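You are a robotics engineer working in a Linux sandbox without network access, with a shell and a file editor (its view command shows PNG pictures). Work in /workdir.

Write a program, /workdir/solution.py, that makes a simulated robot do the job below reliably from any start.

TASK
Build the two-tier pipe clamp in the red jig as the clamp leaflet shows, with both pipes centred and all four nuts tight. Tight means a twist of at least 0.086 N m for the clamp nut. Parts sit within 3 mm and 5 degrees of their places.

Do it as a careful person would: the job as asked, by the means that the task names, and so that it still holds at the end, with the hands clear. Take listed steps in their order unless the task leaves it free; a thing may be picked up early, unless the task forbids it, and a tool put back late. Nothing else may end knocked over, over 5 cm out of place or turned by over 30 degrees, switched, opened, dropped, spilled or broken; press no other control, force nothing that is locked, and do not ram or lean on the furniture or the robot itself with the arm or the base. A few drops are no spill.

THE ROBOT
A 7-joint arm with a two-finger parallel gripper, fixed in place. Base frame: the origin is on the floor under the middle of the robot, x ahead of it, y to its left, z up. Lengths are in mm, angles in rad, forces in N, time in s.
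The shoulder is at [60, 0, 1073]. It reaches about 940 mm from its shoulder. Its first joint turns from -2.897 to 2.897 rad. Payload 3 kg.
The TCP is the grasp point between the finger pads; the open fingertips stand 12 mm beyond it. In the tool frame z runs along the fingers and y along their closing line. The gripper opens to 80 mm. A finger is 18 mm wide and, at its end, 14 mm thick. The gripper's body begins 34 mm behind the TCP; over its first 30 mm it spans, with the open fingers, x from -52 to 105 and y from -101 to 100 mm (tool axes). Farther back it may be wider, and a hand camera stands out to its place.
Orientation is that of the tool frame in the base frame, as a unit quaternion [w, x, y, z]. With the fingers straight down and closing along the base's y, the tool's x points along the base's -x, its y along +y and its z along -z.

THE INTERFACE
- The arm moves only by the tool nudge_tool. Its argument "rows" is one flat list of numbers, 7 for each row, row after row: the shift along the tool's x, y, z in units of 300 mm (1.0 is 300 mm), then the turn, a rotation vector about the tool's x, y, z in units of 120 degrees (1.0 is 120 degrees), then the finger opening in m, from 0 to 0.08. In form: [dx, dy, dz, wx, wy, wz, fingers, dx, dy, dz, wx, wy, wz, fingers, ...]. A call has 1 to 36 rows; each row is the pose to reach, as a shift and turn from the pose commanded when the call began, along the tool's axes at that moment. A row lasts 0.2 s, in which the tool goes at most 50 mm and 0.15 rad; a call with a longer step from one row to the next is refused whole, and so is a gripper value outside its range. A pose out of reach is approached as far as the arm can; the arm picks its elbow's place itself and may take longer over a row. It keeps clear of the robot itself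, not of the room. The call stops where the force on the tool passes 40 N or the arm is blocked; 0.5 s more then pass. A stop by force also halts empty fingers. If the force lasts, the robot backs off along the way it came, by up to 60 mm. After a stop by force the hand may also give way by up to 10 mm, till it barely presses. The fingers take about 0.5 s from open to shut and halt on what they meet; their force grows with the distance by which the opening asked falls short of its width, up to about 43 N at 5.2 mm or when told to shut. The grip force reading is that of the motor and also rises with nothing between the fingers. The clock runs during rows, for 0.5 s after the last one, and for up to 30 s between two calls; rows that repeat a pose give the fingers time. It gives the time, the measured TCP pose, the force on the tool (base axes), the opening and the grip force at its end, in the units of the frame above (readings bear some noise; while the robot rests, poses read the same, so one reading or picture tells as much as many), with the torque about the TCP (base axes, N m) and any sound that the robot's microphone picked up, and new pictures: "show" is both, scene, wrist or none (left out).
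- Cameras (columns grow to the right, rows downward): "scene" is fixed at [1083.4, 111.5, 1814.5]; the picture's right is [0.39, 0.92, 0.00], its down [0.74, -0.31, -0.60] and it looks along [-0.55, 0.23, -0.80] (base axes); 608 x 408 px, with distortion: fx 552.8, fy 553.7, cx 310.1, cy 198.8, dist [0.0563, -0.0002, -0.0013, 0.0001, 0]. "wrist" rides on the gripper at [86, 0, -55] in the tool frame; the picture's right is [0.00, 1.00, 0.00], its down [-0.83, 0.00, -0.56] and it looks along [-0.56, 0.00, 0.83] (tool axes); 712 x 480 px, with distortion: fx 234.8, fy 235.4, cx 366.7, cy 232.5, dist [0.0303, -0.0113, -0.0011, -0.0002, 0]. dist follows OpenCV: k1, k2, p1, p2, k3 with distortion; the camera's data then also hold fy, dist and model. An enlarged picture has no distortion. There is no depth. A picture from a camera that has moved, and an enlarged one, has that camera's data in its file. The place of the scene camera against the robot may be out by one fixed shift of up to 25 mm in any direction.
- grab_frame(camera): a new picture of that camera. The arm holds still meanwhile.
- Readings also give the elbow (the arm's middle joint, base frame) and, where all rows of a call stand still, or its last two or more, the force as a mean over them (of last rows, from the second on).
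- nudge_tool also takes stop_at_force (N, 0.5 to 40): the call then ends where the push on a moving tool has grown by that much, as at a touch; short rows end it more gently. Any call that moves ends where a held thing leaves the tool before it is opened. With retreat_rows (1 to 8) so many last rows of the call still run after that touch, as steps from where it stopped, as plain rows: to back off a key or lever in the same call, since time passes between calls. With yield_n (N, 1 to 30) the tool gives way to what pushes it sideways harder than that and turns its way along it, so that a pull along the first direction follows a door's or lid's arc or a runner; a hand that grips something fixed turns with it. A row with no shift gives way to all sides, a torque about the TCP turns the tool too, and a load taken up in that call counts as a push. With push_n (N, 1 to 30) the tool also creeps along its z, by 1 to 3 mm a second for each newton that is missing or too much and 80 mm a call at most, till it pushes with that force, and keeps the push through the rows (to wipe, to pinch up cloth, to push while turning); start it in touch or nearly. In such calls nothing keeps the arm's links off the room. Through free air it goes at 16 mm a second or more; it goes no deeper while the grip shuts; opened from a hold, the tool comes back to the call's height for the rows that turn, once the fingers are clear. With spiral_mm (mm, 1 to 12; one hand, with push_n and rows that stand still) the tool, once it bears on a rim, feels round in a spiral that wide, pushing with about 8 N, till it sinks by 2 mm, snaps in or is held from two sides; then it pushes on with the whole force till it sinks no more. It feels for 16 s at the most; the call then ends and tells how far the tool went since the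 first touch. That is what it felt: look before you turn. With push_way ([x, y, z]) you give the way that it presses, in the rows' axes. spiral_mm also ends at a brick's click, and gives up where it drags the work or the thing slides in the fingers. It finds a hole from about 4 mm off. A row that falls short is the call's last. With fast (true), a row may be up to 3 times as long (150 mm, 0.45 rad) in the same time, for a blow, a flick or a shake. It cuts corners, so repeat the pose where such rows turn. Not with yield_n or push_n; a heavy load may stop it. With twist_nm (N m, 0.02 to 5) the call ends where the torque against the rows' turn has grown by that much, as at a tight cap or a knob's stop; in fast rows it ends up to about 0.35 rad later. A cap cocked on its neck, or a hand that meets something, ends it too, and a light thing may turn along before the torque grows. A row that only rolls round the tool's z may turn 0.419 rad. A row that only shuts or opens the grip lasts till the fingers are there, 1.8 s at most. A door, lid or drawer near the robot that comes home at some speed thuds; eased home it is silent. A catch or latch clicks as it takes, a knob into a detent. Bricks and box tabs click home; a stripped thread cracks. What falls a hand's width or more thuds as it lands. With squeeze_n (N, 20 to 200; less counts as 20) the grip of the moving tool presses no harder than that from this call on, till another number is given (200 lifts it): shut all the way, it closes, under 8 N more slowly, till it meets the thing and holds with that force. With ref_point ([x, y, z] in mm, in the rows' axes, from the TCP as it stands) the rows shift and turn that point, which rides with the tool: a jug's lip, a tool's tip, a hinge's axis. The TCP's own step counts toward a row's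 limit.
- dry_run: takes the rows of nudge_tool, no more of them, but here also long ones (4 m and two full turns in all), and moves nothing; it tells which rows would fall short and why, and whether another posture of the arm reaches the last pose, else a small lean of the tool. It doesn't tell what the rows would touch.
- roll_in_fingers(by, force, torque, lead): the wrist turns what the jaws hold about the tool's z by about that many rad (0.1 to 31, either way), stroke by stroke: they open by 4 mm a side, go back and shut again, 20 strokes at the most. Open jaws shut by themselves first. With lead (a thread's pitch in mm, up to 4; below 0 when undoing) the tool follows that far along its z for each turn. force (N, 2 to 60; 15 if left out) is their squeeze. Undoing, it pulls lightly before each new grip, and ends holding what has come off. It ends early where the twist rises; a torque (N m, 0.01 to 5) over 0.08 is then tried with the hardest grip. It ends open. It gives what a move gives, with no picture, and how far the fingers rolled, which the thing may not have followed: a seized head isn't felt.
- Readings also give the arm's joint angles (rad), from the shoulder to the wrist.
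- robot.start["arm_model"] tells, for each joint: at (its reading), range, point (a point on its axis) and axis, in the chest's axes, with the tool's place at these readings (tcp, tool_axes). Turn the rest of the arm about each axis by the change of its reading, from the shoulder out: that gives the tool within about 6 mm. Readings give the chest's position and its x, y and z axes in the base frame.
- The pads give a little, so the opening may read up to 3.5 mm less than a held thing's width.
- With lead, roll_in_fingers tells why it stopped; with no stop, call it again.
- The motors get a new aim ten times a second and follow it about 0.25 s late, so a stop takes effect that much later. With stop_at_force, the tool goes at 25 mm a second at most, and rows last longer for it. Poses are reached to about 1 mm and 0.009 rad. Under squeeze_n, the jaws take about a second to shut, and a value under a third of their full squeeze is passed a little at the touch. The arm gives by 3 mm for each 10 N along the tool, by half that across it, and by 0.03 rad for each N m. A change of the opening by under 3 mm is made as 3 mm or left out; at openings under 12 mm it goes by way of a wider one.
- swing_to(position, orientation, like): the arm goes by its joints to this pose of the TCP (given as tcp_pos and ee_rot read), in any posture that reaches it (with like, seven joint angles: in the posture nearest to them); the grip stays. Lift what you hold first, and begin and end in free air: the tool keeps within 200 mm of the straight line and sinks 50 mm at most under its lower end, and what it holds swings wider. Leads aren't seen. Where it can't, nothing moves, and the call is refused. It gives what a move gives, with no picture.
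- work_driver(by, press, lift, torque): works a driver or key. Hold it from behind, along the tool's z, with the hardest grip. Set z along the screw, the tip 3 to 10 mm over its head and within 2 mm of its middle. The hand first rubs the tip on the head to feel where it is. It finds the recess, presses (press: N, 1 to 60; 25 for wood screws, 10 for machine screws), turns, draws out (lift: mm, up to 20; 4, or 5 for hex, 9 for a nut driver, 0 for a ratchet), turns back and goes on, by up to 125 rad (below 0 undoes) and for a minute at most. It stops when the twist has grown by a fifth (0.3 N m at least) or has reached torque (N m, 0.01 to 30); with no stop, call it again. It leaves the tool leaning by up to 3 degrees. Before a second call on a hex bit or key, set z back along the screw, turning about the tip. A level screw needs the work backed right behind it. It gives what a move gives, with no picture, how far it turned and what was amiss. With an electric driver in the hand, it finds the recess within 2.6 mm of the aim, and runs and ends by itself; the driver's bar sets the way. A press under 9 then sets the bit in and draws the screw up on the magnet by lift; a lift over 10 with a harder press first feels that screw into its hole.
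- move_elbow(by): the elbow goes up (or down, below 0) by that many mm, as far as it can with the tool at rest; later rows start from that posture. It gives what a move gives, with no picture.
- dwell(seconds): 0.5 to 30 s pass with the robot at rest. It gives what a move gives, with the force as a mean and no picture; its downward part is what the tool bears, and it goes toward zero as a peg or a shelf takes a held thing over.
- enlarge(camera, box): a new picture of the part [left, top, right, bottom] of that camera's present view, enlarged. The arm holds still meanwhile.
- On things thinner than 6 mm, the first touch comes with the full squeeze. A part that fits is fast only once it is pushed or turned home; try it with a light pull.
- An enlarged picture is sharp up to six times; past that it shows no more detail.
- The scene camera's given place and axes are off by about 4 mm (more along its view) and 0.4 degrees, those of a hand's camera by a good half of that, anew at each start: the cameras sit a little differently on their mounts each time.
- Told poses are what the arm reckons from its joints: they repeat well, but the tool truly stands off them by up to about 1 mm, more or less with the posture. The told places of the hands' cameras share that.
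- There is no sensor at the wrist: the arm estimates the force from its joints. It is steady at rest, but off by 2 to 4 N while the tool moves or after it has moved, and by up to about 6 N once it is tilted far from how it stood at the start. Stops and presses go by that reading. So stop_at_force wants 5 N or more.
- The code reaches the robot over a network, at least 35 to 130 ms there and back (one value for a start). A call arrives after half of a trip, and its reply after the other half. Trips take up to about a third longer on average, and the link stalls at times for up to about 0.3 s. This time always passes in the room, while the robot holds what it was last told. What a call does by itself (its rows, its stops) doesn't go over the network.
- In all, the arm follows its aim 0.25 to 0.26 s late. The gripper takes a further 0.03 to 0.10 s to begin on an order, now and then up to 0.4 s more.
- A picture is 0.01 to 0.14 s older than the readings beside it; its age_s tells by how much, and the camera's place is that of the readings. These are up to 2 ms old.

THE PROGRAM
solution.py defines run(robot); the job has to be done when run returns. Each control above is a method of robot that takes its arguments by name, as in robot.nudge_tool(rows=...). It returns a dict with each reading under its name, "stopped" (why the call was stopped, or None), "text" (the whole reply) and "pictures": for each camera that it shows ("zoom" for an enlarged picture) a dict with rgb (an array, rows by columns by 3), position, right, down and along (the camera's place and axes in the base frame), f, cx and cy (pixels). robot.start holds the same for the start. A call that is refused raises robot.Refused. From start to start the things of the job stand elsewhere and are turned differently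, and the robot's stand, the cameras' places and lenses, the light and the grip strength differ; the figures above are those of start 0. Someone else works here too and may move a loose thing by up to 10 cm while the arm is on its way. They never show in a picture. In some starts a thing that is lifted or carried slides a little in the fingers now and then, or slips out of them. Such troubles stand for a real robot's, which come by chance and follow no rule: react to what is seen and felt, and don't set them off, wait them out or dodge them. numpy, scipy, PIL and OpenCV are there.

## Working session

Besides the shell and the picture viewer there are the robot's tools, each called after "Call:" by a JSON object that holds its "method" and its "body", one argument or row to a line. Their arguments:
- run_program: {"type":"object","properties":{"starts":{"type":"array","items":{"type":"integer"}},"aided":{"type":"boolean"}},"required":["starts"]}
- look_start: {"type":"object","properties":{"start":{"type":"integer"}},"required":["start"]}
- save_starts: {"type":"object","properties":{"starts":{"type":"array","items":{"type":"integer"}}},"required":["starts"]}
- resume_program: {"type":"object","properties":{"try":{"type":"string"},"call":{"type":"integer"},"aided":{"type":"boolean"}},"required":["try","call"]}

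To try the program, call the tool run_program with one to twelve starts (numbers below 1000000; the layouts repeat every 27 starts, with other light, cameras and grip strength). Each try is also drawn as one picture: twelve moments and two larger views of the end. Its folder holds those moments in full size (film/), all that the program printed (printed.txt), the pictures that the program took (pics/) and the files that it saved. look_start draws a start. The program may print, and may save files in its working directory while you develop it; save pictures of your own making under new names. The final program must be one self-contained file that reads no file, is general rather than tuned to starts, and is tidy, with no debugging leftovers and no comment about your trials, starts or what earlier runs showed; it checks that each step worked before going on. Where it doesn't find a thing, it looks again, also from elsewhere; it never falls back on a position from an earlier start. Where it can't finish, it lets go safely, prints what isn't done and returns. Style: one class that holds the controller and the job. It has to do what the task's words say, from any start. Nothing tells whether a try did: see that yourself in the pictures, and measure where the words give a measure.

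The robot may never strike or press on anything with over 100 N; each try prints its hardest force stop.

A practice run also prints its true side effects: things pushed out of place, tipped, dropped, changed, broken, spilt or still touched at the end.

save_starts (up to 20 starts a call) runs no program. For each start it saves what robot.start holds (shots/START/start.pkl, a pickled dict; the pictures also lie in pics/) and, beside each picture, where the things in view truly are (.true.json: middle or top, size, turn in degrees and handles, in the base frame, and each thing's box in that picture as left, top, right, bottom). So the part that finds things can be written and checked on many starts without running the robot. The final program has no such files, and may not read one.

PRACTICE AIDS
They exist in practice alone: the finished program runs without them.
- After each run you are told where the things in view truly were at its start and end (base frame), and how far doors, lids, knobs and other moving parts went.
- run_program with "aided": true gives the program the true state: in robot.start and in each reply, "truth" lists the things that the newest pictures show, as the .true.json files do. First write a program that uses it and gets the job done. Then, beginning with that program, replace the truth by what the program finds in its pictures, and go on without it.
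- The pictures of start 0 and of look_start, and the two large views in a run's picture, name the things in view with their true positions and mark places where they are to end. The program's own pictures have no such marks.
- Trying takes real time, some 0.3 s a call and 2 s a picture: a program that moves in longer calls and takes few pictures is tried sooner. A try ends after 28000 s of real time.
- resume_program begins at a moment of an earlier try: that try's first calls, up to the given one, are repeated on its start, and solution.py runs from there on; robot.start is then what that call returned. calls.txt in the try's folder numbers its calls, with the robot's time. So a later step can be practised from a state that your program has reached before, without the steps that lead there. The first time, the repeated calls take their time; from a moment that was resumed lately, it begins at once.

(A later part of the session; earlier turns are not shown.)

Call:
{"method": "run_program", "body": {
  "starts": [128,144,145,146,147,148,149,150]
}}

```text
start 128: the program ran to its end; ended at 1192 s after 729 calls; force stops 0; side effects: none; picture: runs/030_start128/film.png
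truly, at the start (base frame, mm): red clamp jig middle [441.0, 425.0, 760.0], turned -4.0 degrees; stud plate middle [449.0, 535.0, 807.0], turned -4.0 degrees; green half shell middle [308.0, 266.0, 757.0], turned 105.0 degrees; green half shell middle [246.0, 340.0, 759.0], turned -87.0 degrees; thick steel pipe middle [433.0, 311.0, 761.0], turned -95.0 degrees; green half shell middle [179.0, 334.0, 759.0], turned -4.0 degrees; green half shell middle [306.0, 430.0, 759.0], turned -4.0 degrees; gold spacer plate middle [568.0, 306.0, 759.0], turned -4.0 degrees; gold spacer plate middle [628.0, 301.0, 759.0], turned -4.0 degrees; black half shell middle [72.0, 309.0, 748.0], turned -127.0 degrees; black half shell middle [206.0, 601.0, 757.0], turned 159.0 degrees; thin steel pipe middle [639.0, 521.0, 758.0], turned 86.0 degrees; black half shell middle [314.0, 535.0, 757.0], turned -4.0 degrees; black half shell middle [254.0, 539.0, 757.0], turned -4.0 degrees; silver cover plate middle [575.0, 406.0, 760.0], turned -4.0 degrees; silver cover plate middle [635.0, 401.0, 760.0], turned -4.0 degrees
truly, at the end (base frame, mm): red clamp jig middle [441.0, 425.0, 760.0], turned -4.0 degrees; stud plate middle [442.0, 425.0, 815.0], turned -5.0 degrees; green half shell middle [392.0, 429.0, 782.0], turned 176.0 degrees; green half shell middle [491.0, 421.0, 782.0], turned 176.0 degrees; thick steel pipe middle [441.0, 425.0, 791.0], turned 86.0 degrees; green half shell middle [492.0, 421.0, 802.0], turned -5.0 degrees; green half shell middle [392.0, 429.0, 802.0], turned -4.0 degrees; gold spacer plate middle [392.0, 429.0, 814.0], turned -5.0 degrees; gold spacer plate middle [492.0, 421.0, 814.0], turned -4.0 degrees; black half shell middle [492.0,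 421.0, 824.0], turned 176.0 degrees; black half shell middle [391.0, 428.0, 824.0], turned 176.0 degrees; thin steel pipe middle [442.0, 425.0, 831.0], turned 86.0 degrees; black half shell middle [392.0, 429.0, 840.0], turned -4.0 degrees; black half shell middle [492.0, 420.0, 840.0], turned -4.0 degrees; silver cover plate middle [392.0, 429.0, 851.0], turned -4.0 degrees; silver cover plate middle [491.0, 420.0, 851.0], turned -5.0 degrees
Going for the nut again: the nut could not be fitted as it was held.
Going for the nut again: the nut could not be fitted as it was held.
Going for the nut again: pretend lost.
Going for the nut again: the nut could not be fitted as it was held.
Going for the nut again: the nut could not be fitted as it was held.
Going for the nut again: pretend lost.
The clamp is built and its four nuts are tight.
['15tilt', '16lost1', '17high', '18lost0']
built 19 real 4137 ['15:staged', '16:staged', '16:pretend lost', '17:staged', '18:staged', '18:pretend lost']

start 144: the program ran to its end; ended at 1300 s after 789 calls; force stops 0; side effects: none; picture: runs/030_start144/film.png
truly, at the start (base frame, mm): red clamp jig middle [185.0, 471.0, 760.0], turned 6.0 degrees; stud plate middle [173.0, 581.0, 807.0], turned 6.0 degrees; green half shell middle [124.0, 295.0, 756.0], turned 98.0 degrees; green half shell middle [-126.0, 335.0, 750.0], turned -150.0 degrees; thick steel pipe middle [198.0, 357.0, 761.0], turned -84.0 degrees; green half shell middle [-56.0, 334.0, 759.0], turned 6.0 degrees; green half shell middle [52.0, 452.0, 759.0], turned 6.0 degrees; gold spacer plate middle [331.0, 377.0, 759.0], turned 6.0 degrees; gold spacer plate middle [391.0, 383.0, 759.0], turned 6.0 degrees; black half shell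 middle [9.0, 353.0, 757.0], turned 155.0 degrees; black half shell middle [-134.0, 474.0, 753.0], turned 119.0 degrees; thin steel pipe middle [362.0, 601.0, 758.0], turned 96.0 degrees; black half shell middle [40.0, 556.0, 757.0], turned 6.0 degrees; black half shell middle [-19.0, 550.0, 757.0], turned 6.0 degrees; silver cover plate middle [321.0, 476.0, 760.0], turned 6.0 degrees; silver cover plate middle [380.0, 483.0, 760.0], turned 6.0 degrees
truly, at the end (base frame, mm): red clamp jig middle [186.0, 471.0, 760.0], turned 6.0 degrees; stud plate middle [185.0, 471.0, 815.0], turned 6.0 degrees; green half shell middle [235.0, 476.0, 782.0], turned 6.0 degrees; green half shell middle [135.0, 465.0, 782.0], turned 6.0 degrees; thick steel pipe middle [186.0, 470.0, 791.0], turned 96.0 degrees; green half shell middle [136.0, 465.0, 802.0], turned 6.0 degrees; green half shell middle [235.0, 476.0, 802.0], turned 6.0 degrees; gold spacer plate middle [236.0, 476.0, 814.0], turned 6.0 degrees; gold spacer plate middle [136.0, 464.0, 814.0], turned 7.0 degrees; black half shell middle [234.0, 475.0, 824.0], turned 6.0 degrees; black half shell middle [136.0, 465.0, 824.0], turned -174.0 degrees; thin steel pipe middle [184.0, 470.0, 831.0], turned -84.0 degrees; black half shell middle [235.0, 476.0, 840.0], turned 6.0 degrees; black half shell middle [136.0, 465.0, 840.0], turned 6.0 degrees; silver cover plate middle [234.0, 475.0, 851.0], turned 6.0 degrees; silver cover plate middle [136.0, 465.0, 851.0], turned 6.0 degrees
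Going for the green half shell again: the arm fell short.
Going for the silver cover plate again: the hand met something on its way to the silver cover plate.
Going for the nut again: pretend lost.
Going for the nut again: the nut could not be fitted as it was held.
Going for the nut again: the nut could not be fitted as it was held.
The clamp is built and its four nuts are tight.
['15tilt', '16lost1', '17blind', '18high']
built 19 real 4568 ['2:the arm fell short', '14:the hand met something on its way to the silver cover plate', '16:pretend lost', '17:staged', '18:staged']

start 145: the program ran to its end; ended at 1146 s after 699 calls; force stops 0; side effects: none; picture: runs/030_start145/film.png
truly, at the start (base frame, mm): red clamp jig middle [331.0, 527.0, 760.0], turned -41.0 degrees; stud plate middle [404.0, 610.0, 807.0], turned -41.0 degrees; green half shell middle [157.0, 533.0, 759.0], turned -41.0 degrees; green half shell middle [139.0, 587.0, 759.0], turned 149.0 degrees; thick steel pipe middle [256.0, 440.0, 761.0], turned -132.0 degrees; green half shell middle [67.0, 612.0, 759.0], turned -41.0 degrees; green half shell middle [226.0, 612.0, 759.0], turned -41.0 degrees; gold spacer plate middle [361.0, 355.0, 759.0], turned -41.0 degrees; gold spacer plate middle [406.0, 316.0, 759.0], turned -41.0 degrees; black half shell middle [177.0, 805.0, 754.0], turned 132.0 degrees; black half shell middle [2.0, 681.0, 748.0], turned 139.0 degrees; thin steel pipe middle [547.0, 485.0, 758.0], turned 49.0 degrees; black half shell middle [295.0, 691.0, 757.0], turned -41.0 degrees; black half shell middle [250.0, 730.0, 757.0], turned -41.0 degrees; silver cover plate middle [427.0, 430.0, 760.0], turned -41.0 degrees; silver cover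 plate middle [472.0, 391.0, 760.0], turned -41.0 degrees
truly, at the end (base frame, mm): red clamp jig middle [331.0, 526.0, 760.0], turned -41.0 degrees; stud plate middle [331.0, 526.0, 815.0], turned -41.0 degrees; green half shell middle [294.0, 559.0, 782.0], turned -42.0 degrees; green half shell middle [368.0, 493.0, 782.0], turned 138.0 degrees; thick steel pipe middle [331.0, 526.0, 791.0], turned -132.0 degrees; green half shell middle [368.0, 493.0, 802.0], turned -42.0 degrees; green half shell middle [294.0, 559.0, 802.0], turned -41.0 degrees; gold spacer plate middle [294.0, 558.0, 814.0], turned -40.0 degrees; gold spacer plate middle [368.0, 493.0, 814.0], turned -41.0 degrees; black half shell middle [294.0, 558.0, 824.0], turned -41.0 degrees; black half shell middle [368.0, 492.0, 824.0], turned 139.0 degrees; thin steel pipe middle [331.0, 525.0, 831.0], turned -131.0 degrees; black half shell middle [293.0, 558.0, 840.0], turned -41.0 degrees; black half shell middle [369.0, 492.0, 840.0], turned -42.0 degrees; silver cover plate middle [294.0, 558.0, 851.0], turned -42.0 degrees; silver cover plate middle [368.0, 493.0, 851.0], turned -42.0 degrees
Going for the black half shell again: the black half shell was no longer where it had been seen.
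Going for the nut again: the nut could not be fitted as it was held.
Going for the nut again: the nut could not be fitted as it was held.
Going for the nut again: the nut could not be fitted as it was held.
Going for the nut again: pretend lost.
The clamp is built and its four nuts are tight.
['15tilt', '16high', '17lost0', '18blind']
built 19 real 4430 ['11:gone', '15:staged', '16:staged', '17:staged', '17:pretend lost']

start 146: the program ran to its end; ended at 1374 s after 645 calls; force stops 0; side effects: none; picture: runs/030_start146/film.png
truly, at the start (base frame, mm): red clamp jig middle [384.0, 426.0, 760.0], turned -7.0 degrees; stud plate middle [397.0, 535.0, 807.0], turned -7.0 degrees; green half shell middle [236.0, 333.0, 759.0], turned -7.0 degrees; green half shell middle [155.0, 562.0, 759.0], turned 171.0 degrees; thick steel pipe middle [370.0, 312.0, 761.0], turned -97.0 degrees; green half shell middle [117.0, 348.0, 759.0], turned -7.0 degrees; green half shell middle [249.0, 437.0, 759.0], turned -7.0 degrees; gold spacer plate middle [504.0, 300.0, 759.0], turned -7.0 degrees; gold spacer plate middle [564.0, 293.0, 759.0], turned -7.0 degrees; black half shell middle [137.0, 460.0, 757.0], turned -93.0 degrees; black half shell middle [94.0, 558.0, 753.0], turned -2.0 degrees; thin steel pipe middle [586.0, 512.0, 758.0], turned 83.0 degrees; black half shell middle [262.0, 542.0, 757.0], turned -7.0 degrees; black half shell middle [202.0, 549.0, 757.0], turned -7.0 degrees; silver cover plate middle [516.0, 400.0, 760.0], turned -7.0 degrees; silver cover plate middle [576.0, 392.0, 760.0], turned -7.0 degrees
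truly, at the end (base frame, mm): red clamp jig middle [384.0, 425.0, 760.0], turned -7.0 degrees; stud plate middle [383.0, 425.0, 815.0], turned -7.0 degrees; green half shell middle [335.0, 432.0, 782.0], turned -7.0 degrees; green half shell middle [433.0, 419.0, 782.0], turned 173.0 degrees; thick steel pipe middle [384.0, 425.0, 791.0], turned -97.0 degrees; green half shell middle [433.0, 419.0, 802.0], turned -7.0 degrees; green half shell middle [334.0, 431.0, 802.0], turned -8.0 degrees; gold spacer plate middle [334.0, 431.0, 814.0], turned -8.0 degrees; gold spacer plate middle [434.0, 419.0, 814.0], turned -7.0 degrees; black half shell middle [334.0, 431.0, 824.0], turned -7.0 degrees; black half shell middle [433.0, 418.0, 824.0], turned -7.0 degrees; thin steel pipe middle [383.0, 425.0, 831.0], turned -97.0 degrees; black half shell middle [334.0, 431.0, 840.0], turned -7.0 degrees; black half shell middle [433.0, 419.0, 840.0], turned -7.0 degrees; silver cover plate middle [334.0, 431.0, 851.0], turned -6.0 degrees; silver cover plate middle [433.0, 419.0, 851.0], turned -8.0 degrees
Going for the nut again: the nut could not be fitted as it was held.
Going for the nut again: pretend lost.
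Going for the nut again: the nut did not run down its stud.
The clamp is built and its four nuts are tight.
['15tilt', '16high', '17lost0', '18jam']
built 19 real 5859 ['17:staged', '17:pretend lost', '18:the nut did not run down its stud']

start 147: the program ran to its end; ended at 1168 s after 689 calls; force stops 0; side effects: none; picture: runs/030_start147/film.png
truly, at the start (base frame, mm): red clamp jig middle [243.0, 614.0, 760.0], turned -1.0 degrees; stud plate middle [245.0, 724.0, 807.0], turned -1.0 degrees; green half shell middle [72.0, 510.0, 759.0], turned -4.0 degrees; green half shell middle [-133.0, 552.0, 750.0], turned -169.0 degrees; thick steel pipe middle [241.0, 499.0, 761.0], turned -91.0 degrees; green half shell middle [-14.0, 508.0, 759.0], turned -1.0 degrees; green half shell middle [108.0, 611.0, 759.0], turned -1.0 degrees; gold spacer plate middle [376.0, 502.0, 759.0], turned -1.0 degrees; gold spacer plate middle [436.0, 501.0, 759.0], turned -1.0 degrees; black half shell middle [-18.0, 724.0, 757.0], turned -36.0 degrees; black half shell middle [-32.0, 615.0, 757.0], turned 160.0 degrees; thin steel pipe middle [435.0, 721.0, 758.0], turned 89.0 degrees; black half shell middle [110.0, 716.0, 757.0], turned -1.0 degrees; black half shell middle [50.0, 717.0, 757.0], turned -1.0 degrees; silver cover plate middle [378.0, 602.0, 760.0], turned -1.0 degrees; silver cover plate middle [438.0, 601.0, 760.0], turned -1.0 degrees
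truly, at the end (base frame, mm): red clamp jig middle [244.0, 614.0, 760.0], turned -1.0 degrees; stud plate middle [244.0, 613.0, 815.0], turned -1.0 degrees; green half shell middle [193.0, 614.0, 782.0], turned -1.0 degrees; green half shell middle [294.0, 612.0, 782.0], turned 179.0 degrees; thick steel pipe middle [244.0, 613.0, 791.0], turned 89.0 degrees; green half shell middle [294.0, 612.0, 802.0], turned -1.0 degrees; green half shell middle [193.0, 613.0, 802.0], turned -1.0 degrees; gold spacer plate middle [194.0, 614.0, 814.0], turned -1.0 degrees; gold spacer plate middle [294.0, 613.0, 814.0], turned -1.0 degrees; black half shell middle [294.0, 612.0, 824.0], turned 179.0 degrees; black half shell middle [193.0, 613.0, 824.0], turned 179.0 degrees; thin steel pipe middle [245.0, 613.0, 831.0], turned -91.0 degrees; black half shell middle [195.0, 613.0, 840.0], turned -1.0 degrees; black half shell middle [294.0, 612.0, 840.0], turned -1.0 degrees; silver cover plate middle [194.0, 613.0, 851.0], turned -1.0 degrees; silver cover plate middle [295.0, 613.0, 851.0], turned -1.0 degrees
Going for the black half shell again: the black half shell was no longer where it had been seen.
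Going for the nut again: pretend lost.
Going for the nut again: the nut could not be fitted as it was held.
Going for the nut again: pretend lost.
The clamp is built and its four nuts are tight.
['15tilt', '16lost0', '17lost1', '18high']
built 19 real 3895 ['9:gone', '16:pretend lost', '17:staged', '17:pretend lost']

start 148: the program ran to its end; ended at 1354 s after 667 calls; force stops 0; side effects: none; picture: runs/030_start148/film.png
truly, at the start (base frame, mm): red clamp jig middle [416.0, 558.0, 760.0], turned -47.0 degrees; stud plate middle [497.0, 632.0, 807.0], turned -47.0 degrees; green half shell middle [225.0, 570.0, 759.0], turned -94.0 degrees; green half shell middle [93.0, 742.0, 750.0], turned -125.0 degrees; thick steel pipe middle [332.0, 480.0, 761.0], turned -138.0 degrees; green half shell middle [162.0, 670.0, 759.0], turned -47.0 degrees; green half shell middle [321.0, 653.0, 759.0], turned -47.0 degrees; gold spacer plate middle [427.0, 384.0, 759.0], turned -47.0 degrees; gold spacer plate middle [468.0, 340.0, 759.0], turned -47.0 degrees; black half shell middle [187.0, 802.0, 748.0], turned 113.0 degrees; black half shell middle [336.0, 837.0, 757.0], turned -16.0 degrees; thin steel pipe middle [626.0, 493.0, 758.0], turned 43.0 degrees; black half shell middle [398.0, 725.0, 757.0], turned -47.0 degrees; black half shell middle [357.0, 769.0, 757.0], turned -47.0 degrees; silver cover plate middle [500.0, 452.0, 760.0], turned -47.0 degrees; silver cover plate middle [541.0, 408.0, 760.0], turned -47.0 degrees
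truly, at the end (base frame, mm): red clamp jig middle [416.0, 557.0, 760.0], turned -48.0 degrees; stud plate middle [416.0, 556.0, 815.0], turned -48.0 degrees; green half shell middle [382.0, 593.0, 782.0], turned -48.0 degrees; green half shell middle [450.0, 520.0, 782.0], turned 132.0 degrees; thick steel pipe middle [416.0, 557.0, 791.0], turned -138.0 degrees; green half shell middle [450.0, 519.0, 802.0], turned -48.0 degrees; green half shell middle [382.0, 594.0, 802.0], turned -48.0 degrees; gold spacer plate middle [382.0, 593.0, 814.0], turned -49.0 degrees; gold spacer plate middle [450.0, 519.0, 814.0], turned -49.0 degrees; black half shell middle [450.0, 519.0, 824.0], turned 132.0 degrees; black half shell middle [382.0, 594.0, 824.0], turned -48.0 degrees; thin steel pipe middle [417.0, 556.0, 831.0], turned -138.0 degrees; black half shell middle [382.0, 594.0, 840.0], turned -48.0 degrees; black half shell middle [450.0, 520.0, 840.0], turned -48.0 degrees; silver cover plate middle [383.0, 594.0, 851.0], turned -48.0 degrees; silver cover plate middle [450.0, 519.0, 851.0], turned -49.0 degrees
Going for the green half shell again: the green half shell was no longer where it had been seen.
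Going for the nut again: the nut did not run down its stud.
Going for the nut again: pretend lost.
The clamp is built and its four nuts are tight.
['15tilt', '16jam', '17high', '18lost1']
built 19 real 5700 ['2:gone', '16:the nut did not run down its stud', '18:pretend lost']

start 149: the program ran to its end; ended at 1114 s after 649 calls; force stops 0; side effects: none; picture: runs/030_start149/film.png
truly, at the start (base frame, mm): red clamp jig middle [306.0, 437.0, 760.0], turned -4.0 degrees; stud plate middle [313.0, 547.0, 807.0], turned -4.0 degrees; green half shell middle [163.0, 337.0, 759.0], turned -4.0 degrees; green half shell middle [103.0, 341.0, 759.0], turned -4.0 degrees; thick steel pipe middle [298.0, 323.0, 761.0], turned -94.0 degrees; green half shell middle [44.0, 346.0, 759.0], turned -4.0 degrees; green half shell middle [171.0, 442.0, 759.0], turned -4.0 degrees; gold spacer plate middle [433.0, 318.0, 759.0], turned -4.0 degrees; gold spacer plate middle [493.0, 314.0, 759.0], turned -4.0 degrees; black half shell middle [37.0, 514.0, 757.0], turned -142.0 degrees; black half shell middle [-38.0, 402.0, 748.0], turned -27.0 degrees; thin steel pipe middle [503.0, 534.0, 758.0], turned 86.0 degrees; black half shell middle [178.0, 547.0, 757.0], turned -4.0 degrees; black half shell middle [118.0, 551.0, 757.0], turned -4.0 degrees; silver cover plate middle [440.0, 418.0, 760.0], turned -4.0 degrees; silver cover plate middle [500.0, 414.0, 760.0], turned -4.0 degrees
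truly, at the end (base frame, mm): red clamp jig middle [306.0, 437.0, 760.0], turned -4.0 degrees; stud plate middle [306.0, 437.0, 815.0], turned -4.0 degrees; green half shell middle [256.0, 440.0, 782.0], turned -4.0 degrees; green half shell middle [355.0, 433.0, 782.0], turned -4.0 degrees; thick steel pipe middle [306.0, 437.0, 791.0], turned 86.0 degrees; green half shell middle [355.0, 433.0, 802.0], turned -4.0 degrees; green half shell middle [256.0, 440.0, 802.0], turned -4.0 degrees; gold spacer plate middle [255.0, 441.0, 814.0], turned -4.0 degrees; gold spacer plate middle [356.0, 432.0, 814.0], turned -4.0 degrees; black half shell middle [256.0, 440.0, 824.0], turned 176.0 degrees; black half shell middle [355.0, 433.0, 824.0], turned 176.0 degrees; thin steel pipe middle [305.0, 436.0, 831.0], turned -94.0 degrees; black half shell middle [256.0, 440.0, 840.0], turned -4.0 degrees; black half shell middle [356.0, 433.0, 840.0], turned -4.0 degrees; silver cover plate middle [256.0, 440.0, 851.0], turned -5.0 degrees; silver cover plate middle [355.0, 433.0, 851.0], turned -4.0 degrees
Going for the nut again: the nut could not be fitted as it was held.
Going for the nut again: pretend lost.
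The clamp is built and its four nuts are tight.
['15tilt', '16high', '17blind', '18lost0']
built 19 real 4035 ['16:staged', '18:pretend lost']

start 150: the program ran to its end; ended at 1428 s after 1090 calls; force stops 0; side effects: none; picture: runs/030_start150/film.png
truly, at the start (base frame, mm): red clamp jig middle [303.0, 559.0, 760.0], turned 4.0 degrees; stud plate middle [296.0, 669.0, 807.0], turned 4.0 degrees; green half shell middle [289.0, 387.0, 756.0], turned 117.0 degrees; green half shell middle [-33.0, 518.0, 750.0], turned -2.0 degrees; thick steel pipe middle [311.0, 445.0, 761.0], turned -87.0 degrees; green half shell middle [56.0, 433.0, 759.0], turned 4.0 degrees; green half shell middle [169.0, 546.0, 759.0], turned 4.0 degrees; gold spacer plate middle [445.0, 458.0, 759.0], turned 4.0 degrees; gold spacer plate middle [505.0, 462.0, 759.0], turned 4.0 degrees; black half shell middle [-31.0, 626.0, 748.0], turned 106.0 degrees; black half shell middle [103.0, 541.0, 757.0], turned 115.0 degrees; thin steel pipe middle [485.0, 682.0, 758.0], turned 94.0 degrees; black half shell middle [162.0, 650.0, 757.0], turned 4.0 degrees; black half shell middle [102.0, 646.0, 757.0], turned 4.0 degrees; silver cover plate middle [438.0, 558.0, 760.0], turned 4.0 degrees; silver cover plate middle [498.0, 562.0, 760.0], turned 4.0 degrees
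truly, at the end (base frame, mm): red clamp jig middle [303.0, 559.0, 760.0], turned 4.0 degrees; stud plate middle [303.0, 559.0, 815.0], turned 4.0 degrees; green half shell middle [354.0, 563.0, 782.0], turned 4.0 degrees; green half shell middle [253.0, 555.0, 782.0], turned 4.0 degrees; thick steel pipe middle [302.0, 559.0, 791.0], turned -85.0 degrees; green half shell middle [254.0, 555.0, 802.0], turned 4.0 degrees; green half shell middle [354.0, 563.0, 802.0], turned 4.0 degrees; gold spacer plate middle [354.0, 562.0, 814.0], turned 4.0 degrees; gold spacer plate middle [253.0, 556.0, 814.0], turned 4.0 degrees; black half shell middle [253.0, 555.0, 824.0], turned -176.0 degrees; black half shell middle [353.0, 563.0, 824.0], turned 4.0 degrees; thin steel pipe middle [303.0, 559.0, 831.0], turned -86.0 degrees; black half shell middle [353.0, 563.0, 840.0], turned 4.0 degrees; black half shell middle [254.0, 555.0, 840.0], turned 4.0 degrees; silver cover plate middle [354.0, 563.0, 851.0], turned 4.0 degrees; silver cover plate middle [254.0, 555.0, 851.0], turned 5.0 degrees
Going for the green half shell again: the green half shell was no longer where it had been seen.
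Going for the nut again: the nut could not be fitted as it was held.
Going for the nut again: pretend lost.
Going for the nut again: the nut could not be fitted as it was held.
Going for the nut again: the nut could not be fitted as it was held.
Going for the nut again: the nut did not run down its stud.
Going for the nut again: the arm reaches no place to lay the nut down.
Going for the nut again: the arm reaches no place to lay the nut down.
Going for the nut again: the arm reaches no place to lay the nut down.
Going for the nut again: the arm reaches no place to lay the nut down.
Going for the nut again: the arm reaches no place to lay the nut down.
Going for the nut again: the arm reaches no place to lay the nut down.
Going for the nut again: the arm reaches no place to lay the nut down.
Going for the nut again: the arm reaches no place to lay the nut down.
Stopped: the nut could not be fitted as it was held. Parts not fitted: nut.
['15tilt', '16blind', '17lost0', '18jam']
built 18 real 5442 ['2:gone', '16:staged', '17:pretend lost', '18:staged', '18:staged', '18:the nut did not run down its stud', '18:the arm reaches no place to lay the nut down', '18:the arm reaches no place to lay the nut down', '18:the arm reaches no place to lay the nut down', '18:the arm reaches no place to lay the nut down', '18:the arm reaches no place to lay the nut down', '18:the arm reaches no place to lay the nut down', '18:the arm reaches no place to lay the nut down', '18:the arm reaches no place to lay the nut down', '18:staged']
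```

```bash
cd /workdir && wc -l src/*.py && ls runs | tail -12
```

```text
   79 src/a_geometry.py
  143 src/b_shapes.py
  209 src/c_vision.py
  217 src/d_search.py
  162 src/e_hand.py
  864 src/f_job.py
 1674 total
029_start140
029_start141
029_start142
029_start143
030_start128
030_start144
030_start145
030_start146
030_start147
030_start148
030_start149
030_start150
```

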